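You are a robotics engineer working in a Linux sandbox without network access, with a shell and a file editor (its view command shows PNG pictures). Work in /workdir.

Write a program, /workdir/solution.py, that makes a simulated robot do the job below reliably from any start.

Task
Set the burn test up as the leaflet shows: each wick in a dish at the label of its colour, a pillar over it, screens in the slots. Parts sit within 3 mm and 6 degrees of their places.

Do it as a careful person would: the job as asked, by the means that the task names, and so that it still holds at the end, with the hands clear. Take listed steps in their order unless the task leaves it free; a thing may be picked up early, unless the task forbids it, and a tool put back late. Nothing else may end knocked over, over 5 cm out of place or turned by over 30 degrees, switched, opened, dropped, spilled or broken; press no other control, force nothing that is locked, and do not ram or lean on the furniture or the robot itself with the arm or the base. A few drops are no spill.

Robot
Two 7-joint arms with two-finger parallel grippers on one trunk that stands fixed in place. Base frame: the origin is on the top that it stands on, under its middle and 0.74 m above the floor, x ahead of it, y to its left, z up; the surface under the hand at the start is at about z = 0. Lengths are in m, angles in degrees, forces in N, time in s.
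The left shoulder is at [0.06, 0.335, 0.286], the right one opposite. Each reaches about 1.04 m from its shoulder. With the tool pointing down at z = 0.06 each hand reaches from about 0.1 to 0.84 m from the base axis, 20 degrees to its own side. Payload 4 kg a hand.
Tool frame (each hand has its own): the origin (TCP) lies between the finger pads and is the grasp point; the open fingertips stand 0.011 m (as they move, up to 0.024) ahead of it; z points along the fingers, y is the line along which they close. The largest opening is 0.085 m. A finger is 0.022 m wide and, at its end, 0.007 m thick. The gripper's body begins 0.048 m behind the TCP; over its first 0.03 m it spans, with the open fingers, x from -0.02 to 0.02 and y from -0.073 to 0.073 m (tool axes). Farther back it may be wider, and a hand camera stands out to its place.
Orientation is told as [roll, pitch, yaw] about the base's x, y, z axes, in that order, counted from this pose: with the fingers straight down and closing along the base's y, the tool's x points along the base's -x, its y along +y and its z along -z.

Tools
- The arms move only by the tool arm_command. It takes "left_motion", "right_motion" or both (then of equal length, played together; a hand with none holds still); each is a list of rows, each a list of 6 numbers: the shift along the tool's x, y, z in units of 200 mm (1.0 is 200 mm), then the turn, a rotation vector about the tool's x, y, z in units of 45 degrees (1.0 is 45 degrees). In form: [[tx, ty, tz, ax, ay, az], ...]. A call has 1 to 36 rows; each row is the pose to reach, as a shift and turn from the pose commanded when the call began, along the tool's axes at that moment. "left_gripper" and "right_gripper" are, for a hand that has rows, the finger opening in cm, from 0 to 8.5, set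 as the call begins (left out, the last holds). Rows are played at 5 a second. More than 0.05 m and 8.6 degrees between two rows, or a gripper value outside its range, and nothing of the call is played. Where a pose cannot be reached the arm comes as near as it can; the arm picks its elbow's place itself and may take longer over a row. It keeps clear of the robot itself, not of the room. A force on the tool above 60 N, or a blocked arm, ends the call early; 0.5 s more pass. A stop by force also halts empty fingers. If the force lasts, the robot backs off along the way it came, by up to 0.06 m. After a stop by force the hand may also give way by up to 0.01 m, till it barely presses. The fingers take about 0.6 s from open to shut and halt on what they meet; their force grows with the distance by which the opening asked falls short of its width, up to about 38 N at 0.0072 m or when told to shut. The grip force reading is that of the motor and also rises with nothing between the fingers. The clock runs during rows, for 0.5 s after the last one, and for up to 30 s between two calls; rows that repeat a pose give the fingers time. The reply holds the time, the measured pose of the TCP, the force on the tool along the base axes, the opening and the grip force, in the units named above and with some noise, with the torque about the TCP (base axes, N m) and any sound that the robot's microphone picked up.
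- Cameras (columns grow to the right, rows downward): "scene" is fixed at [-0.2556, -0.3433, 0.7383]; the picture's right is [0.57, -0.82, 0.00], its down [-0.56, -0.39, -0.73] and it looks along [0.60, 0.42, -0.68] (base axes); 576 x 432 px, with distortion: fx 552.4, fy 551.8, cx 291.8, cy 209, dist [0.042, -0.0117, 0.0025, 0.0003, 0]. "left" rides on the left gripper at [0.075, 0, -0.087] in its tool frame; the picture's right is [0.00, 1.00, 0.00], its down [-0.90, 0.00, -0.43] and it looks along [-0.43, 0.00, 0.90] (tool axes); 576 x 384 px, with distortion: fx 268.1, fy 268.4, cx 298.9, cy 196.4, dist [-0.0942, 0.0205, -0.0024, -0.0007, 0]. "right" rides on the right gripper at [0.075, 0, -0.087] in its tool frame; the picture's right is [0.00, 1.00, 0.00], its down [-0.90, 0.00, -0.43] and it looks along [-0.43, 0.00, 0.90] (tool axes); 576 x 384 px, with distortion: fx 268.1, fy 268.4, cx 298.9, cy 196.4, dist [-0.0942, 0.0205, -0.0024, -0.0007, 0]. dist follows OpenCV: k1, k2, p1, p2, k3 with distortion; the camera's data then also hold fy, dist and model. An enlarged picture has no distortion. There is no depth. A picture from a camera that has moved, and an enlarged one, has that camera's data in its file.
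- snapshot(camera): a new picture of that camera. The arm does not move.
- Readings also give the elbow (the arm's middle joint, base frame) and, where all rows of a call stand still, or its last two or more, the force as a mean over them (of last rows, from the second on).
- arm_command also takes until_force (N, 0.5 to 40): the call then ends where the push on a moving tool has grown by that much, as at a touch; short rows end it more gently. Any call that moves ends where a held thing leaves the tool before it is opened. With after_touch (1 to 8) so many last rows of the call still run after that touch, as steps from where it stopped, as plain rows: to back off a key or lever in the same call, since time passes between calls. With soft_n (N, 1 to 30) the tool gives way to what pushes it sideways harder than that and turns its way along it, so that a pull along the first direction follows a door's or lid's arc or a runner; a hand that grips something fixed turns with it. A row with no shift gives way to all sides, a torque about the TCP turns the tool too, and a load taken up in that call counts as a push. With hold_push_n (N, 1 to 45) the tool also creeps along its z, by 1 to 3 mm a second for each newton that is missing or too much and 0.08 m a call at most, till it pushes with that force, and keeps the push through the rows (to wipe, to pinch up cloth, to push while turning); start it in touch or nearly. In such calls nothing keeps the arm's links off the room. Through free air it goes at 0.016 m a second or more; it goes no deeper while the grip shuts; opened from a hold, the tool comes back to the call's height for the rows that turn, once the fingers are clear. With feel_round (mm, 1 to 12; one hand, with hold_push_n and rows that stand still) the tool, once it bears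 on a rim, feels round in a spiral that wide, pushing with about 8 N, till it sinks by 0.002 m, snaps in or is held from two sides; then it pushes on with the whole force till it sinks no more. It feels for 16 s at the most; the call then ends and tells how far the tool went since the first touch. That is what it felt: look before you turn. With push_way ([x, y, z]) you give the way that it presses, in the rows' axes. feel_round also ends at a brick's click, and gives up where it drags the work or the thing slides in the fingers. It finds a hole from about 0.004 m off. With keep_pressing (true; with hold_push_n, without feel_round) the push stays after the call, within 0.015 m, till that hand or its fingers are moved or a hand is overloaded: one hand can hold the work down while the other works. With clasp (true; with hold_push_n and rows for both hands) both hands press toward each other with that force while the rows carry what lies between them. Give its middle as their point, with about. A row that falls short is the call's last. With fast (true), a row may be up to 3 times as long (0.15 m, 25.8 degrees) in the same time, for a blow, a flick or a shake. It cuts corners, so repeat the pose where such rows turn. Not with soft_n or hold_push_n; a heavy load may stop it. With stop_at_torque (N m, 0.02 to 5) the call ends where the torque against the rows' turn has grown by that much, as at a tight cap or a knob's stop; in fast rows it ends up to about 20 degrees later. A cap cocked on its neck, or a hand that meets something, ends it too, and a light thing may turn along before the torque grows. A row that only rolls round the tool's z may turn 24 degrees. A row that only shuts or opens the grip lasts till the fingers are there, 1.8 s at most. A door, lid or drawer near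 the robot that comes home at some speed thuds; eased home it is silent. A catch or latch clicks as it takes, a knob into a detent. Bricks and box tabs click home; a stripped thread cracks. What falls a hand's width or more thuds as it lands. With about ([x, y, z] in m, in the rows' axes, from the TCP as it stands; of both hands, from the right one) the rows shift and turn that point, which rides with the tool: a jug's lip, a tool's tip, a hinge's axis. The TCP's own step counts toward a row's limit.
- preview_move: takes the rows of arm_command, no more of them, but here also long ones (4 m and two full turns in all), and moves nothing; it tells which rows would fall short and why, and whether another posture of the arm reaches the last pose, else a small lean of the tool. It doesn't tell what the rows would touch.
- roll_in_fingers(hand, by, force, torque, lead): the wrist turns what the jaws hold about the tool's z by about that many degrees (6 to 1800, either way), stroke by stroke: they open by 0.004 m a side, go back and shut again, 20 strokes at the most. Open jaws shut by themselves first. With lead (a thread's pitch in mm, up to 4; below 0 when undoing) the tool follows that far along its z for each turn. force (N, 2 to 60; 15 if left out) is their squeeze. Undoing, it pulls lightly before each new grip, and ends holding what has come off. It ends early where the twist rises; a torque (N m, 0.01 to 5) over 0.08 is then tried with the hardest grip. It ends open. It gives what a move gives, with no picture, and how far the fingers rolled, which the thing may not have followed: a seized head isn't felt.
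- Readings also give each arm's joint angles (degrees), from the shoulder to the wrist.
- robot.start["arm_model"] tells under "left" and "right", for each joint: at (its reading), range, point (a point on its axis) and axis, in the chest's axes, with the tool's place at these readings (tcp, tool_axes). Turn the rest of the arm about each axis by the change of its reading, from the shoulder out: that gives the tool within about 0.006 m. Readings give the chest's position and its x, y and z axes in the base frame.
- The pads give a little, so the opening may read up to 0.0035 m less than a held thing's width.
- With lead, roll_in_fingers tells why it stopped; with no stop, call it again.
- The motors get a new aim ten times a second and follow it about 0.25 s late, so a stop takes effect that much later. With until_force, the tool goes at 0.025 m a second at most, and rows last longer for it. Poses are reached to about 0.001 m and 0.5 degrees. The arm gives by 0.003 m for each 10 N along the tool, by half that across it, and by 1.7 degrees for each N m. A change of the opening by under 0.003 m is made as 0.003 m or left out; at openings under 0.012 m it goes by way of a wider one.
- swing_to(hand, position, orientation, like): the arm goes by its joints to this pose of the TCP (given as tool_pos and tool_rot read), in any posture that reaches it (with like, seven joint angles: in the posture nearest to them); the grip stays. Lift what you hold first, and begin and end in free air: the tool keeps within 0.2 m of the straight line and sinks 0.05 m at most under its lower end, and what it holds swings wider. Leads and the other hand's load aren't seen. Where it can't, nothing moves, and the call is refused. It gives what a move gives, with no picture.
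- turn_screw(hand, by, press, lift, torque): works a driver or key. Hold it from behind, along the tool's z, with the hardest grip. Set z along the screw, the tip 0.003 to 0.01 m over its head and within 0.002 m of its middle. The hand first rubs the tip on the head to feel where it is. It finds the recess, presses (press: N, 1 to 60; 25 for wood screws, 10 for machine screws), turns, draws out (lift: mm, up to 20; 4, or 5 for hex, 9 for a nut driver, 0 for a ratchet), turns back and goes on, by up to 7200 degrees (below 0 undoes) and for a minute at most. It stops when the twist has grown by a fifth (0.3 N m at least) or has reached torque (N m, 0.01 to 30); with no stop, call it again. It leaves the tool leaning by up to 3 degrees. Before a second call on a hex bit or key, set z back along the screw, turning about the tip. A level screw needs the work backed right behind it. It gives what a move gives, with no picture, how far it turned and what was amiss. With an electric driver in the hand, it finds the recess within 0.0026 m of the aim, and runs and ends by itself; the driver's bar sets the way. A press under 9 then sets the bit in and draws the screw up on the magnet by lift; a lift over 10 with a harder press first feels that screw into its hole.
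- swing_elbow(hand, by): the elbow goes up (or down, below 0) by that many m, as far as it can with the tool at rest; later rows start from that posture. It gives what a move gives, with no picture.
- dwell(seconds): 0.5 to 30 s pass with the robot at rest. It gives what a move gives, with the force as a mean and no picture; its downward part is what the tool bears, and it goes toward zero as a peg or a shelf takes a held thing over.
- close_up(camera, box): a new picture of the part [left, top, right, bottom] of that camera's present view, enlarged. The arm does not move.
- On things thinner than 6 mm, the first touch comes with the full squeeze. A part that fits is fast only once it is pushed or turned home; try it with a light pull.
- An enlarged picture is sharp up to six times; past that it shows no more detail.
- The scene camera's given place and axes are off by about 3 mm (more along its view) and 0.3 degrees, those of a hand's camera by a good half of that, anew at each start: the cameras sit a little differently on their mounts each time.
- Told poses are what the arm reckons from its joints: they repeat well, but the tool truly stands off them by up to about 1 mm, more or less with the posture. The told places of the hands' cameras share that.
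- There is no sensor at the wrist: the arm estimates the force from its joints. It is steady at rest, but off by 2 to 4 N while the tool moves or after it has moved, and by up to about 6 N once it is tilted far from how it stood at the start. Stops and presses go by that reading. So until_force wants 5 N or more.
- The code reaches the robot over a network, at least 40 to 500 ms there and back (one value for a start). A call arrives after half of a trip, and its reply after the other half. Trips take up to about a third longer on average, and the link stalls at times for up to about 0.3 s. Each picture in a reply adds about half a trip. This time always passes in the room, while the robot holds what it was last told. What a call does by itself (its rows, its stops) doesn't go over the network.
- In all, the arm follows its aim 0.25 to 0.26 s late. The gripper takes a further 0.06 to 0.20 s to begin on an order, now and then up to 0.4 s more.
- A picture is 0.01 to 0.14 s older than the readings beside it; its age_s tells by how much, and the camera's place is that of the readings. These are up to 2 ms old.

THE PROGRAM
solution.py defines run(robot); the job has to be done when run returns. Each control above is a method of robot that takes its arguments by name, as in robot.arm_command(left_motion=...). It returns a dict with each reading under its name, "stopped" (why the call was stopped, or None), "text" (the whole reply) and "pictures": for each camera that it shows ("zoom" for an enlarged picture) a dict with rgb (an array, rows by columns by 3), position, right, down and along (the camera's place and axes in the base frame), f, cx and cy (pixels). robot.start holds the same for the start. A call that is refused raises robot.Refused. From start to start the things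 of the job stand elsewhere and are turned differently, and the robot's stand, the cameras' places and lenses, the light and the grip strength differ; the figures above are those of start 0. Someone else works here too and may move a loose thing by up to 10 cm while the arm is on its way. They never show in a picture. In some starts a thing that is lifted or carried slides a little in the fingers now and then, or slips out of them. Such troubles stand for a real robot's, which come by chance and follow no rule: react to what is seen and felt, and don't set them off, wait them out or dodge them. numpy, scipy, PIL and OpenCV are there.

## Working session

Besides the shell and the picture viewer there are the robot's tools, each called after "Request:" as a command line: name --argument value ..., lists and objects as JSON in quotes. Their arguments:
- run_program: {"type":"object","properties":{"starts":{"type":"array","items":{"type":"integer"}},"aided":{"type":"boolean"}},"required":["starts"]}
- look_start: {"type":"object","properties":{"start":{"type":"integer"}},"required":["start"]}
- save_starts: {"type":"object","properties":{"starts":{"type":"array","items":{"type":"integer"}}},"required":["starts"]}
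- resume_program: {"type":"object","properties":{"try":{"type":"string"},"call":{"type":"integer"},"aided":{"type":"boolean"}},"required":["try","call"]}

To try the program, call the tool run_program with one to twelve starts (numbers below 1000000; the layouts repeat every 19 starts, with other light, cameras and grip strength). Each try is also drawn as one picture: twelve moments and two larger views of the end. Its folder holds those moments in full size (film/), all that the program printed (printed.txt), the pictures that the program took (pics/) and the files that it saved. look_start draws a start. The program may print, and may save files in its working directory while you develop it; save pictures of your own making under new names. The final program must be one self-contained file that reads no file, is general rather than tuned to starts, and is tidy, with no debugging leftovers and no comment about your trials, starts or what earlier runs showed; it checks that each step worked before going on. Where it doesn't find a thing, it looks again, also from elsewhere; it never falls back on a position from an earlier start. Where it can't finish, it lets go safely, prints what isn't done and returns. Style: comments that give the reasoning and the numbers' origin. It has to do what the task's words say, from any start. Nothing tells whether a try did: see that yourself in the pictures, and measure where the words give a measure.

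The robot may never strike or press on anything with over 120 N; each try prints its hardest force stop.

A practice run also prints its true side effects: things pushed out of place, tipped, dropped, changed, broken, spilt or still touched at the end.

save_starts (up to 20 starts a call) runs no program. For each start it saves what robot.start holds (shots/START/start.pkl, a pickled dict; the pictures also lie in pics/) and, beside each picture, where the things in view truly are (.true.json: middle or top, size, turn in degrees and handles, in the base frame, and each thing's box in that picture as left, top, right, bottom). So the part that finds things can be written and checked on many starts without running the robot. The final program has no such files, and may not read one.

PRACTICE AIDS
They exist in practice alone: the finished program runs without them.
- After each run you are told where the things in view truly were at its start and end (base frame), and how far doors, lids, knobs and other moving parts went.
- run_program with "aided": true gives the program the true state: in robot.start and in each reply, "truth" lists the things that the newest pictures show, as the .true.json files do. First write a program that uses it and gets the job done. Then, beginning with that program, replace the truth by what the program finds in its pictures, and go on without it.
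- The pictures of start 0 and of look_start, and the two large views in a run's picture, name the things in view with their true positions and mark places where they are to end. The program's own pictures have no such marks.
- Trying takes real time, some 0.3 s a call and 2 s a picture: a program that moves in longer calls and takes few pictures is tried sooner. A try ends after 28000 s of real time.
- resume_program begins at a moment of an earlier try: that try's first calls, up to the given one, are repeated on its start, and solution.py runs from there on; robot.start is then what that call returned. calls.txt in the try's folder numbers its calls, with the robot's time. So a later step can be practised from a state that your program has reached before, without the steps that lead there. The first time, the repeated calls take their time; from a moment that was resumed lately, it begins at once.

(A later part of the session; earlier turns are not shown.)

View /workdir/runs/043_start194/film.png

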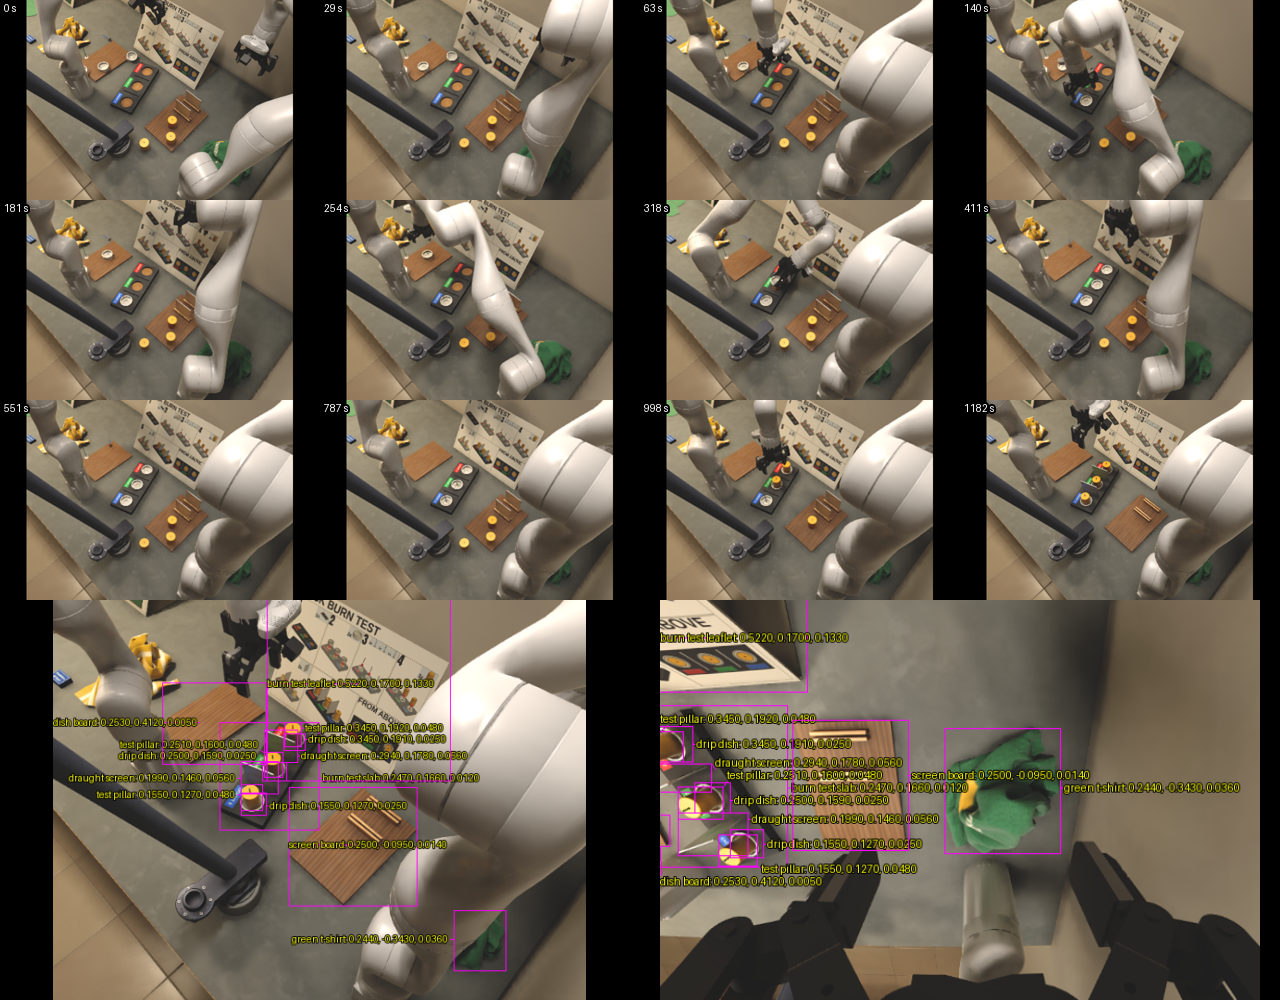

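```bash
cd /workdir; cp -r src /tmp/src_e11; cat src/a_head.py src/b_fit.py
```

```text
"""Sets up the wick burn test: dishes, wicks, pillars and screens go onto the slab in that order.

The hand cameras survey the table, and every part is located by fitting its outline to the
pictures. For each part a grasp is chosen that the arm can reach, clear of everything else, both
where the part lies and at its place; so lying and leaning parts are stood up on the way. The held
part and the slab are measured in one picture just before the part is set down by touch, and the
result is looked at from several sides. When a step fails, as when a part slips or has been moved,
the table is surveyed anew and the job goes on from what is found.

Lengths are in m and angles in degrees. A pose is a 4 x 4 matrix in the base frame. The frame of
a part has its origin in the middle of its foot and its z up its axis.
"""
import itertools
from dataclasses import dataclass

import cv2
import numpy as np
from scipy import ndimage
from scipy.spatial.distance import cdist
from scipy.spatial.transform import Rotation

MM = 1e-3
UP = np.array([0.0, 0.0, 1.0])
HANDS = ("left", "right")

# ---------------------------------------------------------------------------------------------
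# The things of the job. Sizes were measured in enlarged pictures, depths by touch.
# ---------------------------------------------------------------------------------------------
# The slab's frame lies on the table under its middle: x along the row of recesses, labels at -y.
SLAB_HALF = np.array([140, 55]) * MM
SLAB_TOP = 24 * MM
RECESS_X, RECESS_Y = np.array([-100, 0, 100]) * MM, 8 * MM
LABEL_Y, LABEL_HALF = -39 * MM, np.array([30, 11]) * MM
SLOT_X, SLOT_Y, SLOT_HALF = np.array([-50, 50]) * MM, 4 * MM, np.array([2.1, 40.6]) * MM
BOARD_TOP = 9 * MM

# Half the width (the radius of the round ones) and the height of each kind of part.
HALF = {"dish": 27 * MM, "wick": 10 * MM, "pillar": 19 * MM, "screen": 40 * MM}
HEIGHT = {"dish": 20 * MM, "wick": 68 * MM, "pillar": 52 * MM, "screen": 95 * MM}
# How high its foot stands when it is in its place: the recess is 9 mm deep, the seat for the
# wick's tab lies 4 mm and the dish's floor 7 mm over the dish's foot, and the slot is 15 mm deep.
SEATED = {"dish": 15 * MM, "wick": 19 * MM, "pillar": 22 * MM, "screen": 9 * MM}
# The height of what a part's foot has to pass on its way in: the slab, the dish's rim, the wick's tip.
ENTRY = {"dish": SLAB_TOP, "wick": SEATED["dish"] + HEIGHT["dish"], "pillar": SEATED["wick"] + HEIGHT["wick"]}
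DISH_BORE, STEM_R, SCREEN_HALF_THICK = 24 * MM, 1.35 * MM, 1.5 * MM
LYING_WICK_SLOPE = (HALF["wick"] - STEM_R) / HEIGHT["wick"]

# Colours as weights on the logarithms of R, G and B. They sum to zero, so exposure and shade cancel.
HUES = {"red": np.array([1.0, -1.0, 0.0]), "green": np.array([-0.7, 1.0, -0.3]),
        "blue": np.array([-0.8, -0.2, 1.0])}
YELLOW = np.array([-0.5, 1.5, -1.0])
WHITE = np.full(3, 1 / 3)
# A soft lens washes the colour out of a thin stem sooner than its darkness, so both count.
STEM_HUES = {colour: hue - 0.35 * WHITE for colour, hue in HUES.items()}


@dataclass(eq=False)
class Part:
    kind: str
    pose: np.ndarray
    colour: str = ""
    by_tab: bool = False  # a lying wick that is to be taken by its tab

    @property
    def name(self):
        return f"{self.colour} {self.kind}".strip()

    @property
    def middle(self):
        return place(self.pose, UP * HEIGHT[self.kind] / 2)

    @property
    def fallen(self):
        """Whether it is a screen that leans too far to get a finger behind it."""
        return self.kind == "screen" and abs(self.pose[2, 1]) > np.sin(np.radians(20))


# ---------------------------------------------------------------------------------------------
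# Geometry
# ---------------------------------------------------------------------------------------------
def unit(v):
    return v / np.maximum(np.linalg.norm(v, axis=-1, keepdims=True), 1e-12)


def pose_of(position=(0, 0, 0), turn=np.eye(3)):
    pose = np.eye(4)
    pose[:3, :3], pose[:3, 3] = turn, position
    return pose


def about(axis, degrees):
    """The rotation matrix for a turn about the x, y or z axis."""
    return Rotation.from_euler(axis, degrees, degrees=True).as_matrix()


def with_axes(axes):
    """The rotation matrix that is nearest to three axes, which are told with rounding."""
    return Rotation.from_matrix(np.transpose(axes)).as_matrix()


def place(pose, points):
    return points @ pose[:3, :3].T + pose[:3, 3]


def inverse(pose):
    return pose_of(-pose[:3, :3].T @ pose[:3, 3], pose[:3, :3].T)


def shifted(pose, shift):
    return pose_of(pose[:3, 3] + shift, pose[:3, :3])


def twisted(pose, twist, pivot):
    """The pose turned by the rotation vector twist[3:] about pivot, then shifted by twist[:3]."""
    turn = Rotation.from_rotvec(twist[3:]).as_matrix()
    return pose_of(pivot + twist[:3] - turn @ pivot, turn) @ pose


def least_turn(a, b):
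    """The smallest rotation that takes direction a to direction b."""
    return Rotation.align_vectors([b], [a])[0].as_matrix()


def angle_between(a, b):
    return np.degrees(np.arccos(np.clip(np.sum(unit(a) * unit(b), axis=-1), -1, 1)))


def tilt_of(pose):
    return angle_between(pose[:3, 2], UP)


def turn_between(a, b):
    """The angle between the orientations of two poses."""
    return np.degrees(Rotation.from_matrix(a[:3, :3].T @ b[:3, :3]).magnitude())


def gap_between(a, b):
    return np.linalg.norm(a - b, axis=-1)


def corners_2d(half):
    return np.array([(-1, -1), (1, -1), (1, 1), (-1, 1)]) * half


def corners(low, high):
    return np.stack(np.meshgrid(*zip(low, high), indexing="ij"), -1).reshape(-1, 3)


# ---------------------------------------------------------------------------------------------
# The hand, as boxes in the tool frame (measured in pictures of the other hand)
# ---------------------------------------------------------------------------------------------
PAD_HALF = 11 * MM
TOOL_DOWN = np.diag([-1.0, 1.0, -1.0])  # the tool's axes at roll, pitch and yaw 0


def tip_of(gap):
    """How far the fingertips stand ahead of the TCP: they swing on a 57 mm link, which gives the
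    stated 11 mm when open and 24 mm when shut."""
    return 24.2 * MM - 57 * MM * (1 - np.sqrt(1 - ((gap / 2 - 6 * MM) / (57 * MM)) ** 2))


def finger_boxes(shut, wide):
    """The room that pads, finger backs, knuckles and links take between two openings."""
    inner, outer, tip, back = shut / 2 / MM, wide / 2 / MM, tip_of(shut) / MM, tip_of(wide) / MM
    boxes = np.array([[[-11, inner, back - 38], [11, outer + 7, tip]],
                      [[-8, inner + 7, back - 44], [8, outer + 13, tip - 6]],
                      [[-14, inner, back - 58], [14, outer + 32, tip - 42]],
                      [[-20, 0, -85], [20, 67, tip - 58]]]) * MM
    mirrored = boxes.copy()
    mirrored[:, :, 1] = -boxes[:, ::-1, 1]
    return np.concatenate([boxes, mirrored])


# Palm, body, cable box, camera and the vision module behind it.
BODY_BOXES = np.array([[[-20, -42, -100], [20, 42, -48]], [[-38, -38, -150], [38, 38, -95]],
                       [[-56, -14, -125], [-29, 14, -82]], [[30, -15, -135], [100, 15, -82]],
                       [[35, -47, -175], [82, 47, -135]]]) * MM


# ---------------------------------------------------------------------------------------------
# Pictures, and outlines fitted to them
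# ---------------------------------------------------------------------------------------------
def camera_of(picture):
    return pose_of(picture["position"], with_axes([picture[key] for key in ("right", "down", "along")]))


class View:
    """An enlarged (so undistorted) picture of a hand camera."""

    def __init__(self, picture, hand, tool, gap, mount):
        self.hand, self.tool, self.mount = hand, tool, mount
        self.f, self.centre = picture["f"], np.array([picture["cx"], picture["cy"]])
        self.told = camera_of(picture)
        # The offset of 15 grey levels keeps the grain of dark areas from growing in the logarithm.
        self.log = cv2.GaussianBlur(np.log(picture["rgb"].astype(np.float32) + 15), (0, 0), 0.8)
        self.size = np.array(self.log.shape[1::-1])
        self.clear = np.ones(self.log.shape[:2], np.uint8)
        for low, high in finger_boxes(gap, gap)[[0, 1, 2, 4, 5, 6]]:
            self.cover(self.clear, place(tool, corners(low - 0.5 * MM, high + 0.5 * MM)))

    @property
    def camera(self):
        """The told pose, corrected by the hand's mount error (shared by all views of that hand)."""
        return self.told @ self.mount

    def project(self, points):
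        local = place(inverse(self.camera), points)
        depth = np.maximum(local[..., 2:], 0.01)
        return self.f * local[..., :2] / depth + self.centre, depth[..., 0]

    def cover(self, mask, points):
        """Blanks the convex hull of these points in a mask."""
        cv2.fillConvexPoly(mask, cv2.convexHull(np.rint(self.project(points)[0]).astype(np.int32)), 0)

    def read(self, image, pixels):
        """Bilinear samples of an image at a 2-D array of pixels; zero outside of it."""
        return cv2.remap(image, pixels.astype(np.float32), None, cv2.INTER_LINEAR)

    def shows(self, pixels, mask=None):
        inside = np.all((pixels > 3) & (pixels < self.size - 4), axis=-1)
        u, v = np.moveaxis(np.clip(np.rint(pixels), 0, self.size - 1).astype(int), -1, 0)
        return inside & ((self.clear if mask is None else mask)[v, u] > 0)


# An outline is an array of samples [point, direction of the edge, hue], made for an eye in the
# thing's frame. With a hue, only a fall of that hue toward the edge's right counts as an edge.
def line(a, b, count, hue=(0, 0, 0)):
    a, b = np.asarray(a, float), np.asarray(b, float)
    points = a + (np.arange(count)[:, None] + 0.5) / count * (b - a)
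    return np.hstack([points, np.tile(np.append(unit(b - a), hue), (count, 1))])


def ring(radius, z, count):
    angle = (np.arange(count) + 0.5) * 2 * np.pi / count
    cos, sin, zero = np.cos(angle), np.sin(angle), np.zeros(count)
    return np.column_stack([radius * cos, radius * sin, zero + z, -sin, cos] + [zero] * 4)


def rectangle(x, y, half, z, pitch, hue=(0, 0, 0)):
    ends = [np.array([x + dx, y + dy, z]) for dx, dy in corners_2d(half)]
    return np.vstack([line(a, b, max(4, int(gap_between(a, b) / pitch)), hue)
                      for a, b in zip(ends, ends[1:] + ends[:1])])


def flanks(radius, low, high, eye, count, hue=(0, 0, 0)):
    """The two straight edges of a cylinder's silhouette."""
    toward = unit(eye * [1, 1, 0])
    cos = min(radius / max(np.hypot(*eye[:2]), 1e-6), 1)
    ahead, side = radius * cos * toward, radius * np.sqrt(1 - cos ** 2) * np.cross(UP, toward)
    return np.vstack([line(ahead + side + low * UP, ahead + side + high * UP, count, hue),
                      line(ahead - side + high * UP, ahead - side + low * UP, count, hue)])


def facing(samples, eye):
    """Those samples of a ring at which the cylinder's wall faces the eye."""
    return samples[np.sum((eye - samples[:, :3])[:, :2] * samples[:, :2], axis=1) > 0]


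def dish_outline(eye):
    """The wall begins over a chamfer of 1.5 mm."""
    radius, top = HALF["dish"], HEIGHT["dish"]
    foot = ring(radius, 1.5 * MM, 40)
    if eye[2] < top:
        return np.vstack([foot if eye[2] < 0 else facing(foot, eye), facing(ring(radius, top, 48), eye),
                          flanks(radius, 3 * MM, top - MM, eye, 6)])
    # The conical seat in the floor shows where the line of sight clears the wall.
    seat = ring(12.5 * MM, 7 * MM, 24)
    sight = eye - seat[:, :3]
    at_rim = seat[:, :2] + sight[:, :2] * (top - seat[:, 2:3]) / sight[:, 2:]
    return np.vstack([ring(radius, top, 48), ring(DISH_BORE, top, 48), facing(foot, eye),
                      seat[np.linalg.norm(at_rim, axis=1) < DISH_BORE - MM]])


def pillar_outline(eye):
    """The foot has a funnel 16 mm wide, the top a chamfer of 1 mm and the 3.8 mm bore."""
    radius, top = HALF["pillar"], HEIGHT["pillar"]
    foot, shoulder = ring(radius, 0, 40), ring(radius, top - MM, 40)
    samples = [flanks(radius, 3 * MM, top - 3 * MM, eye, 16)] if np.hypot(*eye[:2]) > 2 * radius else []
    samples += [foot, ring(8 * MM, 0, 16)] if eye[2] < 0 else [facing(foot, eye)]
    if eye[2] > top:
        samples += [facing(shoulder, -eye), facing(ring(radius - MM, top, 40), eye), ring(1.9 * MM, top, 12)]
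    else:
        samples += [facing(shoulder, eye)]
    return np.vstack(samples)


def wick_outline(eye, colour):
    """The tab, the coloured stem above its 6.5 mm collar, and the stem's two ends."""
    hue, top, collar = STEM_HUES[colour], HEIGHT["wick"], 6.5 * MM
    toward = unit(eye * [1, 1, 0])
    side = 0.5 * STEM_R * np.cross(UP, toward)
    # Of each round end the picture shows the half that sticks out farthest.
    tip = top * UP - STEM_R * toward * (1 if eye[2] > top else -1)
    root = collar * UP + STEM_R * toward
    # Seen edge-on, the tab is just a stroke that any straight edge could stand in for.
    tab = ring(HALF["wick"], 0.8 * MM, 10 + int(26 * abs(unit(eye)[2])))
    return np.vstack([tab, flanks(STEM_R, 9 * MM, top - MM, eye, 24, hue),
                      line(tip + side, tip - side, 5, hue), line(root - side, root + side, 3, hue)])


def screen_outline(eye):
    """The faces mirror their surroundings, but the top edge shines. Of the upright edges those
    count that belong to a face which is turned to the eye. Seen edge-on, as in the fingers, only
    the three corners in sight tell where it is in its plane, so they get many samples."""
    half, top = np.array([HALF["screen"], SCREEN_HALF_THICK]), HEIGHT["screen"]
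    if abs(eye[1]) < 10 * MM < abs(eye[0]) - half[0]:
        x, y = np.sign(eye[0]) * half
        samples = [line((x, -0.6 * y, 0), (x, 0.6 * y, 0), 10, WHITE)]
        samples += [line((end, -0.6 * y, top), (end, 0.6 * y, top), 10) for end in (x, -x)]
        for side in (y, -y):
            samples += [line((x, side, 0), (x, side, top), 16), line((x, side, top), (-x, side, top), 16)]
        return np.vstack(samples)
    samples = [rectangle(0, 0, half, top, 3 * MM, WHITE)]
    for corner in corners_2d(half):
        if np.any(np.sign(corner) * eye[:2] > half):
            samples.append(line([*corner, 20 * MM], [*corner, top - 3 * MM], 10))
    return np.vstack(samples)


def face_outline(eye):
    """The face of a screen that is turned to the eye."""
    y = np.sign(eye[1]) * SCREEN_HALF_THICK
    ends = [(x, y, z + HEIGHT["screen"] / 2) for x, z in corners_2d([HALF["screen"], HEIGHT["screen"] / 2])]
    return np.vstack([line(a, b, 24) for a, b in zip(ends, ends[1:] + ends[:1])])


def slab_outline(labels):
    samples = [rectangle(0, 0, SLAB_HALF, SLAB_TOP, 10 * MM)]
    samples += [rectangle(x, SLOT_Y, SLOT_HALF, SLAB_TOP, 5 * MM) for x in SLOT_X]
    samples += [rectangle(x, LABEL_Y, LABEL_HALF, SLAB_TOP, 3 * MM, HUES[colour])
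                for x, colour in zip(RECESS_X, labels)]
    samples = np.vstack(samples)
    return lambda eye: samples


def outline_of(part):
    if part.kind == "wick":
        return lambda eye: wick_outline(eye, part.colour)
    if part.fallen:
        return face_outline
    return {"dish": dish_outline, "pillar": pillar_outline, "screen": screen_outline}[part.kind]


BLOOM = 1.1  # leaves the labels and slots their true size in the pictures
RANDOM = np.random.default_rng(0)
PEAKS = 5  # edges kept for each sample
FAINT_EDGE = 0.03  # change of log colour per pixel that counts half; the grain gives about 0.01


@dataclass
class Edges:
    """What the pictures show across each visible sample of an outline. Offsets are in m at the
    sample's depth; a small motion of the sample changes them by its part along the normal."""
    points: np.ndarray
    normals: np.ndarray
    offsets: np.ndarray
    weights: np.ndarray
    blur: np.ndarray
    tinted: np.ndarray

    @staticmethod
    def join(many):
        return Edges(*map(np.concatenate, zip(*(vars(edges).values() for edges in many))))

    def slopes(self, pivot):
        """How the offsets depend on a twist about the pivot."""
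        return np.hstack([self.normals, np.cross(self.points - pivot, self.normals)])

    def support(self):
        """For each sample, how well an edge backs it where it now lies (0 to 1)."""
        return np.max(self.weights * np.exp(-0.5 * (self.offsets / self.blur[:, None]) ** 2), axis=1)


def find_edges(outline, pose, view, span, hidden_by=()):
    """Searches a view for edges up to span to both sides of the outline."""
    camera, mask = view.camera, view.clear.copy()
    for points in hidden_by:
        view.cover(mask, points)
    samples = outline(place(inverse(pose), camera[:3, 3]))
    samples = samples[view.shows(view.project(place(pose, samples[:, :3]))[0], mask)]
    points, hues = place(pose, samples[:, :3]), samples[:, 6:]
    if not len(points):
        return Edges(points, points, np.zeros((0, PEAKS)), np.zeros((0, PEAKS)), np.zeros(0), np.zeros(0, bool))
    pixels, depth = view.project(points)
    normals = unit(np.cross(points - camera[:3, 3], samples[:, 3:6] @ pose[:3, :3].T))
    across = normals @ camera[:3, :2]
    pixel = depth / view.f * np.linalg.norm(across, axis=1)
    reach = int(np.clip(span / np.median(pixel), 5, 80)) + 2
    steps = np.arange(-reach, reach + 1)
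    profile = pixels[:, None] + steps[:, None] * unit(across)[:, None]
    colours = view.read(view.log, profile)
    fall = (colours[:, :-2] - colours[:, 2:]) / 2
    grey = fall.mean(axis=2)
    # Without a hue any change counts; one of colour counts more than one of shade.
    plain = np.sqrt(grey ** 2 + 2 * np.sum((fall - grey[..., None]) ** 2, axis=2))
    tinted = hues.any(axis=1)
    strength = np.where(tinted[:, None], np.einsum("msc,mc->ms", fall, hues), plain)
    before, here, after = strength[:, :-2], strength[:, 1:-1], strength[:, 2:]
    peaks = np.where((here > before) & (here >= after) & view.shows(profile[:, 2:-2], mask), np.maximum(here, 0), 0)
    # A parabola places the peak between pixels. The lens blurs light, not its logarithm, which
    # pushes the peak to the dark side by about its slope times its width squared: take that back.
    bend = np.maximum(2 * here - before - after, 1e-6)
    exact = steps[2:-2] + np.clip((0.5 * (after - before) - BLOOM * grey[:, 1:-1] * here) / bend, -1.5, 1.5)
    best = np.argsort(-peaks, axis=1)[:, :PEAKS]
    peaks, exact = np.take_along_axis(peaks, best, 1), np.take_along_axis(exact, best, 1)
    # The told poses of the camera are good to about 0.3 mm from one view to the next.
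    return Edges(points, normals, exact * pixel[:, None], peaks ** 2 / (peaks ** 2 + FAINT_EDGE ** 2),
                 np.hypot(0.8 * pixel, 0.3 * MM), tinted)


def settle(edges, slopes, prior, starts, span):
    """The step that lays the samples on their edges, in units of the expected spread.

    Each start is drawn to the nearest strong edges within a window that narrows from span down to
    the blur (so outliers drop out); the start that ends with most support wins. prior is the way
    that has been gone already, which costs its square."""
    # Neighbouring samples share their errors, so each one counts as a quarter of a measurement.
    scaled = slopes / (2 * edges.blur[:, None])
    products = (scaled[:, :, None] * scaled[:, None, :]).reshape(len(scaled), -1)
    steps, size = starts, len(prior)
    for share in (0.3, 0.2, 0.12, 0.06, 0, 0):
        misses = edges.offsets - (steps @ slopes.T)[..., None]
        pulls = edges.weights * np.exp(-0.5 * (misses / np.maximum(share * span, edges.blur)[:, None]) ** 2)
        best = pulls.argmax(axis=2)[..., None]
        miss, pull = np.take_along_axis(misses, best, 2)[..., 0], np.take_along_axis(pulls, best, 2)[..., 0]
        normal = (pull @ products).reshape(-1, size, size) + np.eye(size)
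        slope = (pull * miss / (2 * edges.blur)) @ scaled - (prior + steps)
        steps = steps + np.linalg.solve(normal, slope[..., None])[..., 0]
    return steps[np.argmax(pull.sum(axis=1) - np.sum((prior + steps) ** 2, axis=1))]


def fit(outline, pose, views, spread, pivot, axes=np.eye(3), hidden_by=()):
    """Fits an outline to the views. spread gives the expected error along (mm) and about (degrees)
    the axes through the pivot. Returns the pose and the edges that are found there."""
    spread = np.append(np.multiply(spread[:3], MM), np.radians(spread[3:]))
    basis = np.kron(np.eye(2), axes) * spread
    size = np.max(gap_between(place(pose, outline(UP)[:, :3]), pivot))
    span = 2.5 * np.hypot(spread[:3].max(), 0.7 * size * spread[3:].max())
    way = np.zeros(6)
    for share, count in ((1, 48), (0.4, 12), (0.1, 1)):
        edges = Edges.join([find_edges(outline, pose, view, share * span, hidden_by) for view in views])
        if len(edges.points) < 12:
            return pose, edges
        starts = share * RANDOM.standard_normal((count, 6)) * (np.arange(count) > 0)[:, None]
        step = settle(edges, edges.slopes(pivot) @ basis, way, starts, share * span / 2)
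        twist = basis @ step
        pose, pivot, way = twisted(pose, twist, pivot), pivot + twist[:3], way + step
    return pose, Edges.join([find_edges(outline, pose, view, 0, hidden_by) for view in views])


def score_of(edges):
    """The share of an outline that the pictures back."""
    return edges.support().mean() if len(edges.points) >= 12 else 0.0


def calibrate(views, outline, slab):
    """Corrects the mount of one hand's camera (told to about 2 mm and 0.2 degrees) from views of
    the slab at several turns of the wrist, and returns the slab's pose as that hand sees it."""
    mount, way = views[0].mount, np.zeros(9)
    spread = np.append(np.array([2, 2, 3, 5, 5]) * MM, np.radians([0.2, 0.2, 0.2, 2]))
    for span in np.array([10, 6, 3, 1, 0]) * MM:
        found, slopes = [], []
        for view in views:
            edges, camera = find_edges(outline, slab, view, span), view.camera
            by_camera = -edges.slopes(camera[:3, 3]) @ np.kron(np.eye(2), camera[:3, :3])
            by_slab = edges.slopes(slab[:3, 3])
            found.append(edges)
            slopes.append(np.hstack([by_camera[:, :3], by_slab[:, :2], by_camera[:, 3:], by_slab[:, 5:]]))
        step = settle(Edges.join(found), np.vstack(slopes) * spread, way, np.zeros((1, 9)), span)
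        way, change = way + step, step * spread
        mount[:] = mount @ pose_of(change[:3], Rotation.from_rotvec(change[5:8]).as_matrix())
        slab = twisted(slab, np.array([*change[3:5], 0, 0, 0, change[8]]), slab[:3, 3])
    return slab
```

```bash
cd /workdir; cat src/c_find.py
```

```text
# ---------------------------------------------------------------------------------------------
# Finding the things in the survey pictures
# ---------------------------------------------------------------------------------------------
# Plans of the table: cell [row, column] lies at x = PLAN_X + row * CELL, y = PLAN_Y + column * CELL.
CELL, PLAN_X, PLAN_Y, PLAN_SHAPE = 2 * MM, -0.08, -0.46, (380, 640)
# The evidence from which a part counts as seen: between what real parts get and what cloth, wood
# grain or print get. A close picture of a free part shows more; fingers or its seat hide some of it.
SEEN, SEEN_FREE, SEEN_PARTLY = {"dish": 0.41, "wick": 0.45, "pillar": 0.57, "screen": 0.48}, 0.48, 0.4
# Rings on a part's end, and the jump in log brightness across them from which it is the hollow end.
# A pillar's plain top gives up to 0.11, its funnel 0.22 or more.
ENDS = {"pillar": (np.array([5, 7, 9, 11]) * MM, 0.16), "dish": (np.array([4, 13, 22]) * MM, 0.07)}


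def cell_point(row, column, z):
    return np.stack(np.broadcast_arrays(PLAN_X + row * CELL, PLAN_Y + column * CELL, z), -1)


def cell_of(points):
    index = np.rint((points[..., :2] - [PLAN_X, PLAN_Y]) / CELL).astype(int)
    return np.clip(index[..., 0], 0, PLAN_SHAPE[0] - 1), np.clip(index[..., 1], 0, PLAN_SHAPE[1] - 1)


def balanced(view):
    """Log colours with the table at zero: it is grey and fills most of a survey picture."""
    greyish = np.abs(view.log - view.log.mean(axis=2, keepdims=True)).max(axis=2) < 0.22
    return view.log - np.median(view.log[greyish & (view.clear > 0)], axis=0)


def plan_of(views, cues, z):
    """The mean of one cue picture per view on the plane at height z. What really lies at that
    height falls on the same cells from all views; the rest is smeared out."""
    total, count = 0, 0
    for view, cue in zip(views, cues):
        lens = np.array([[view.f, 0, view.centre[0]], [0, view.f, view.centre[1]], [0, 0, 1]])
        cells = np.array([[0, CELL, PLAN_X], [CELL, 0, PLAN_Y], [0, 0, z], [0, 0, 1]])
        seen = view.clear.astype(np.float32)[..., None]
        both = cv2.warpPerspective(np.dstack([cue, np.ones_like(seen)]).astype(np.float32) * seen,
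                                   lens @ inverse(view.camera)[:3] @ cells, PLAN_SHAPE[::-1],
                                   flags=cv2.INTER_LINEAR | cv2.WARP_INVERSE_MAP)
        total, count = total + both[..., :-1], count + both[..., -1:]
    return np.squeeze(total / np.maximum(count, 2))


def blobs(plan, z, radius, most):
    """The middles of the most marked patches of about that radius in a plan."""
    size = radius / CELL
    marked = cv2.GaussianBlur(plan, (0, 0), 0.5 * size) - cv2.GaussianBlur(plan, (0, 0), 1.2 * size)
    rows, columns = np.nonzero((marked == ndimage.maximum_filter(marked, int(1.5 * size))) & (marked > 0.05))
    best = np.argsort(-marked[rows, columns])[:most]
    return cell_point(rows[best], columns[best], z)


def bars(plan, z, half, most, headings, apart=0.03, frame=0):
    """The poses (x along the bar) at which a rectangle covers the most marked cells of a plan.
    With a frame's width, only the frame is to be marked, and what lies in it blank."""
    reach = int(np.hypot(*half) / CELL) + 1
    offsets = np.stack(np.mgrid[-reach:reach + 1, -reach:reach + 1], -1) * CELL
    cover = []
    for heading in headings:
        depth = half - np.abs(offsets @ about("z", heading)[:2, :2])
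        outer, inner = (np.clip((depth - inset) / CELL + 0.5, 0, 1).prod(axis=2) for inset in (0, frame))
        kernel = (outer - inner) / (outer - inner).sum() - inner / inner.sum() if frame else outer / outer.sum()
        cover.append(cv2.filter2D(plan.astype(np.float32), -1, kernel, borderType=cv2.BORDER_CONSTANT))
    best, heading = np.max(cover, axis=0), np.take(headings, np.argmax(cover, axis=0))
    peaks = best == ndimage.maximum_filter(best, int(2 * apart / CELL))
    rows, columns = np.nonzero(peaks & (best > (0.1 if frame else 0.4)))
    order = np.argsort(-best[rows, columns])[:most]
    return [pose_of(cell_point(row, column, z), about("z", heading[row, column]))
            for row, column in zip(rows[order], columns[order])]


def thin(cue, level):
    """0 to 1 where a cue stands out by level in a line of under 11 pixels."""
    ridge = cv2.morphologyEx(cue.astype(np.float32), cv2.MORPH_TOPHAT, np.ones((11, 11), np.uint8))
    return cv2.dilate(np.clip(ridge / level - 0.4, 0, 1), np.ones((3, 3), np.uint8))


def streaks(volume, heights, axes, length, most):
    """Middle and direction of the best marked straight runs of that length in a stack of plans."""
    seeds = np.argwhere(volume > 0.5)
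    seeds = seeds[::len(seeds) // 5000 + 1]
    pitches = [heights[1] - heights[0], CELL, CELL]
    runs = np.linspace(-0.5, 0.5, 13)[:, None, None] * length * axes[:, [2, 0, 1]] / pitches
    reach = int(np.abs(runs).max()) + 2
    padded = np.pad(volume, reach)
    strides = np.array(padded.strides) // padded.itemsize
    starts = (seeds + reach) @ strides
    marks = sum(padded.ravel()[starts[:, None] + steps] for steps in np.rint(runs).astype(int) @ strides)
    middles, best = cell_point(seeds[:, 1], seeds[:, 2], heights[seeds[:, 0]]), marks.max(axis=1) / len(runs)
    for _ in range(most):
        if best.max(initial=0) > 0.4:
            seed = np.argmax(best)
            best[gap_between(middles, middles[seed]) < 15 * MM] = 0
            yield middles[seed], axes[np.argmax(marks[seed])]


def views_of(points, views):
    """The views that show these points; those of one hand if it has three, as the arms differ by 1 mm."""
    showing = [view for view in views if view.shows(view.project(points)[0]).all()]
    own = max(([view for view in showing if view.hand == hand] for hand in HANDS), key=len)
    return own if len(own) >= 3 else showing


def find_slab(views):
    """The slab's pose and the colours of its labels from -x to +x, or None."""
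    hues = [balanced(view) @ np.array(list(HUES.values())).T for view in views]
    plans = plan_of(views, [np.clip(hue - 0.3, 0, 0.4) / 0.4 for hue in hues], SLAB_TOP)
    spots = {colour: blobs(plans[..., i].copy(), SLAB_TOP, 15 * MM, 8) for i, colour in enumerate(HUES)}
    best, best_score = None, 0.45
    for labels in itertools.permutations(HUES):
        for first, middle, last in itertools.product(*(spots[colour] for colour in labels)):
            # A blob may lie anywhere along its 60 mm label.
            if abs(gap_between(first, last) - 0.2) > 0.05 or gap_between((first + last) / 2, middle) > 0.04:
                continue
            along = unit(last - first)
            turn = np.column_stack([along, np.cross(UP, along), UP])
            pose = pose_of((first + middle + last) / 3 - turn @ [0, LABEL_Y, SLAB_TOP], turn)
            showing = views_of(middle, views)
            pose, edges = fit(slab_outline(labels), pose, showing, (12, 4, 0, 0, 0, 2), pose[:3, 3], turn)
            if score_of(edges) > best_score:
                best, best_score = (pose, labels), score_of(edges)
    return best


def posed(kind, middle, axis, colour=""):
    return Part(kind, pose_of(middle - axis * HEIGHT[kind] / 2, least_turn(UP, axis)), colour)


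def whiteness(colours):
    return np.clip(colours.min(axis=2) / 0.5, 0, 1)


def yellowness(colours):
    return np.clip((colours @ YELLOW - 0.25) / 0.35, 0, 1)


def directions(count):
    """Directions that the golden angle spreads evenly over the upper half sphere; 600 lie 6 degrees apart."""
    rise, turn = (np.arange(count) + 0.5) / count, np.arange(count) * 2.39996
    return np.column_stack([np.sqrt(1 - rise ** 2) * np.cos(turn), np.sqrt(1 - rise ** 2) * np.sin(turn), rise])


def guesses(kind, views, room):
    """Rough poses in which parts of a kind may lie, each with the spread of its error."""
    colours = [balanced(view) for view in views]
    whites = [whiteness(c) for c in colours]
    headings = about("z", np.arange(0, 360, 30))[:, :, 0]
    if kind == "dish":
        for spot in blobs(plan_of(views, whites, 24 * MM), 18 * MM, HALF[kind], 10):
            for axis in (UP, *unit(UP + 0.3 * headings[::2])):
                yield posed(kind, spot, axis), (4, 4, 4, 7, 7, 0)
    elif kind == "pillar":
        yellows = [yellowness(c) for c in colours]
        # The top of a standing pillar may be burnt out to white, which is only 0.4 over a well lit table.
        tops = [np.maximum(yellow, np.clip(c[..., 1] / 0.25 - 0.6, 0, 1)) for yellow, c in zip(yellows, colours)]
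        for spot in blobs(plan_of(views, tops, 57 * MM), 31 * MM, HALF[kind], 24):
            yield posed(kind, spot, UP), (5, 5, 5, 2, 2, 0)
        for spot in blobs(plan_of(views, yellows, 26 * MM), 22 * MM, HALF[kind], 24):
            for axis in headings[:6]:
                yield posed(kind, spot, axis), (6, 6, 4, 3, 3, 10)
    elif kind == "wick":
        heights = np.arange(2, 92, 4) * MM
        cues = [np.dstack([thin(c @ hue, 0.2) for hue in STEM_HUES.values()]) for c in colours]
        volume = np.stack([plan_of(views, cues, z) for z in heights]) * room.bare()[..., None]
        tabs = blobs(plan_of(views, whites, 7 * MM), 40 * MM, HALF[kind], 30)
        for i, colour in enumerate(HUES):
            for middle, axis in streaks(volume[..., i], heights, directions(600), 54 * MM, 16):
                for sign in (1, -1):
                    yield posed(kind, middle - sign * axis * 3 * MM, sign * axis, colour), (5, 5, 5, 6, 6, 6)
            for spot in tabs:
                yield posed(kind, spot, UP, colour), (3, 3, 4, 1, 1, 0)
            # A wick that lies on its tab's rim and its tip has its middle 6 mm over the ground.
            for level in np.searchsorted(heights, 5 * MM + np.array([0, BOARD_TOP, SLAB_TOP])):
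                for bar in bars(volume[level, ..., i], heights[level], np.array([28, 1]) * MM, 6, range(0, 180, 6)):
                    for sign in (1, -1):
                        axis = unit(sign * bar[:3, 0] - LYING_WICK_SLOPE * UP)
                        yield posed(kind, bar[:3, 3] - 3 * MM * axis, axis, colour), (6, 6, 2, 2, 2, 3)
    else:
        edges = [thin(c.min(axis=2), 0.25) for c in colours]
        # With only one corner down in its slot, a screen leans by 12 degrees and stands 6 mm higher.
        for rise, leans in ((0, [0]), (6 * MM, [-12, 12])):
            top = BOARD_TOP + HEIGHT[kind] + rise
            tops = bars(plan_of(views, edges, top), top, np.array([HALF[kind], MM]), 8, range(0, 180, 3), 20 * MM)
            for bar, lean in itertools.product(tops, leans):
                yield Part(kind, bar @ pose_of(turn=about("y", lean)) @ pose_of(-UP * HEIGHT[kind])), (4, 4, 2, 2, 2, 2)


def surface_cue(kind, view):
    """0 to 1 where a picture shows what such a part's surface may be: white, yellow or just plain."""
    if kind != "screen":
        return (whiteness if kind == "dish" else yellowness)(balanced(view))
    slope = np.linalg.norm(np.gradient(view.log, axis=(0, 1)), axis=0).max(axis=2)
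    return cv2.erode(FAINT_EDGE ** 2 / (slope ** 2 + FAINT_EDGE ** 2), np.ones((3, 3), np.uint8))


def stray_guesses(kind, views, room):
    """Further guesses, for a part that has fallen: at any slant, and on top of other things."""
    cues, bare = [surface_cue(kind, view) for view in views], room.bare()
    for z in np.array([3, 15, 30, 50, 80] if kind == "screen" else [25, 45, 65]) * MM:
        plan = plan_of(views, cues, z)
        if kind == "screen":
            half = np.array([HALF[kind], HEIGHT[kind] / 2]) + 3 * MM
            edges = plan_of(views, [1 - cue for cue in cues], z) * bare
            for bar in bars(edges, z, half, 6, range(0, 180, 4), frame=7 * MM):
                for roll, pitch in ((0, 0), (20, 0), (-20, 0), (0, 20), (0, -20)):
                    pose = bar @ pose_of(turn=about("y", pitch) @ about("x", 90 + roll))
                    yield Part(kind, pose @ pose_of(-UP * HEIGHT[kind] / 2)), (4, 4, 6, 8, 8, 3)
        else:
            for spot in blobs(plan * bare, z, HALF["pillar"], 8):
                for axis in directions(30):
                    yield posed(kind, spot, axis), (5, 5, 7, 10, 10, 10)


def evidence(part, edges):
    """The share of a part's outline that the pictures back; of a wick, stem and tab each."""
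    if part.kind != "wick":
        return score_of(edges)
    support = edges.support()
    return np.sqrt(np.prod([support[chosen].sum() / max(chosen.sum(), 8) for chosen in (edges.tinted, ~edges.tinted)]))


def stem_contrast(part, views):
    """By how much each hue stands out along a wick's stem, against the ground 4 mm to either side."""
    stem, contrasts = place(part.pose, np.linspace(12, 64, 20)[:, None] * MM * UP), [np.zeros(3)]
    for view in views:
        side = unit(np.cross(stem - view.camera[:3, 3], part.pose[:3, 2]))
        pixels = view.project(stem + np.array([-4, 0, 4])[:, None, None] * MM * side)[0]
        left, middle, right = view.read(view.log, pixels) @ np.array(list(HUES.values())).T
        contrasts.append((middle - np.maximum(left, right))[view.shows(pixels).all(axis=0)])
    return dict(zip(HUES, np.median(np.vstack(contrasts), axis=0)))


def right_way_round(part, view):
    """A pillar or a lying dish, turned end for end if the end that faces the camera calls for that.
    Both have one plain end, on which the brightness runs on smoothly even under a shadow. On the
    other it jumps: across the rim of the pillar's funnel, or from the dish's floor to its wall."""
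    eye, top = place(inverse(part.pose), view.camera[:3, 3]), HEIGHT[part.kind]
    on_top, (radii, least_jump) = eye[2] > top / 2, ENDS[part.kind]
    rings = np.stack([ring(radius, top * on_top, 32)[:, :3] for radius in radii])
    # The outline places the rings to about 1 mm.
    tries = [view.project(place(part.pose, rings + np.array([x, y, 0]) * MM))[0]
             for x, y in itertools.product((-1, 0, 1), repeat=2)]
    if abs(unit(eye - top * on_top * UP)[2]) < 0.4 or not view.shows(np.array(tries)).all():
        return part
    # The highest difference across the rings takes slopes of the light out. Red shows it in shade,
    # green where red is burnt out; blue is too grainy on a yellow part.
    jumps = np.abs(np.diff([view.read(view.log, at)[..., :2] for at in tries], len(radii) - 1, axis=1))
    jump = np.median(jumps.max(axis=(1, 3)), axis=1).max()
    # A jump within a fifth of the limit settles nothing.
    wrong = jump > 1.2 * least_jump if on_top == (part.kind == "pillar") else jump < 0.8 * least_jump
    return posed(part.kind, part.middle, -part.pose[:3, 2]) if wrong else part


def lacks_wick(pillar, views):
    """Whether no wick sticks out of a seated pillar. Near its tip, give or take 1 mm, a wick is darker
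    than the pillar's top to both sides by 0.55 or more in log red or green; a bare top gives 0.1."""
    spot, depths = place(pillar.pose, (ENTRY["pillar"] - SEATED["pillar"] - 2.5 * MM) * UP), []
    for view in views:
        side = unit(np.cross(spot - view.camera[:3, 3], UP))
        pixels = view.project(spot + np.add.outer([-4, 0, 4], [-1, 0, 1])[..., None] * MM * side)[0]
        left, middle, right = view.read(view.log, pixels)[..., :2]
        if view.shows(pixels).all():
            depths.append(np.max(np.minimum(left, right) - middle))
    return len(depths) >= 2 and np.median(depths) < 0.25


def may_be_reversed(part):
    return part.kind == "pillar" or part.kind == "dish" and lies(part.pose)


def refit(part, views, spread, axes=np.eye(3), pivot=None):
    """The part as these views show it, and the evidence for it."""
    pose, edges = fit(outline_of(part), part.pose, views, spread, part.middle if pivot is None else pivot, axes)
    return Part(part.kind, pose, part.colour), evidence(part, edges)


def ends_of(part):
    return place(part.pose, np.outer([0, HEIGHT[part.kind]], UP))


def fit_guesses(guessed, views, room):
    """The parts that two or more views bear out, the surest first, several to a spot."""
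    found = []
    for guess, spread in guessed:
        showing, kind = views_of(ends_of(guess), views), guess.kind
        if len(showing) < 2 or not room.vacant(guess.middle):
            continue
        part, score = refit(guess, showing, spread)
        if score > 0.55 * SEEN[kind]:
            # A second search from there gets out of near misses, and tries the part end for end.
            again = [part]
            if may_be_reversed(part):
                again.append(posed(kind, part.middle, -part.pose[:3, 2]))
            found += [(part, score)] + [refit(other, showing, spread) for other in again]
    return [part for part, score in sorted(found, key=lambda entry: -entry[1])
            if score > SEEN[part.kind] and room.vacant(ends_of(part)).all()]


def distinct(parts, apart):
    kept = []
    for part in parts:
        if all(gap_between(part.middle, other.middle) > apart for other in kept):
            kept.append(part)
    return kept


def find_parts(kind, views, room):
    """The parts of a kind that stand, lean or lie on the ground, the surest first."""
    found = fit_guesses(guesses(kind, views, room), views, room)
    if kind == "wick":
        found = [part for part in found if stem_contrast(part, views)[part.colour] > 0.05]
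    return distinct(found, 20 * MM)


def find_strays(kind, views, room):
    """Fallen parts. From the side their outlines are plain rectangles, which many things have,
    so the surface within has to look right too."""
    def surface(part):
        inner = 0.3 * part.middle + 0.7 * place(part.pose, HULLS[kind])
        pixels = [view.project(inner)[0] for view in views]
        samples = [view.read(cue, at[None])[0][view.shows(at)] for view, cue, at in zip(views, cues, pixels)]
        return np.concatenate(samples).mean()

    if kind == "wick":
        return []  # find_parts tries all of its slants
    cues = [surface_cue(kind, view) for view in views]
    found = fit_guesses(stray_guesses(kind, views, room), views, room)
    # The round ones are half in shade.
    return distinct((part for part in found if surface(part) > (0.7 if kind == "screen" else 0.4)), 35 * MM)


def in_fingers(part, view):
    """A held part as the view shows it, and the evidence. It can only have slid or turned in the
    plane of the pads. A slide goes downward; it is rare, so it has to fit clearly better."""
    axes, pads = view.tool[:3, :3], place(view.tool, PAD_HALF * UP)
    down = unit(axes[:, 1] * axes[2, 1] - UP)
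    stayed, *slid = [refit(Part(part.kind, shifted(part.pose, slide * down), part.colour), [view],
                           (2, 0.4, 1.5, 0.5, 4, 0.5), axes, pads) for slide in np.arange(0, 20, 2.5) * MM]
    best = max(slid, key=lambda entry: entry[1])
    return best if best[1] > stayed[1] + 0.04 else stayed
```

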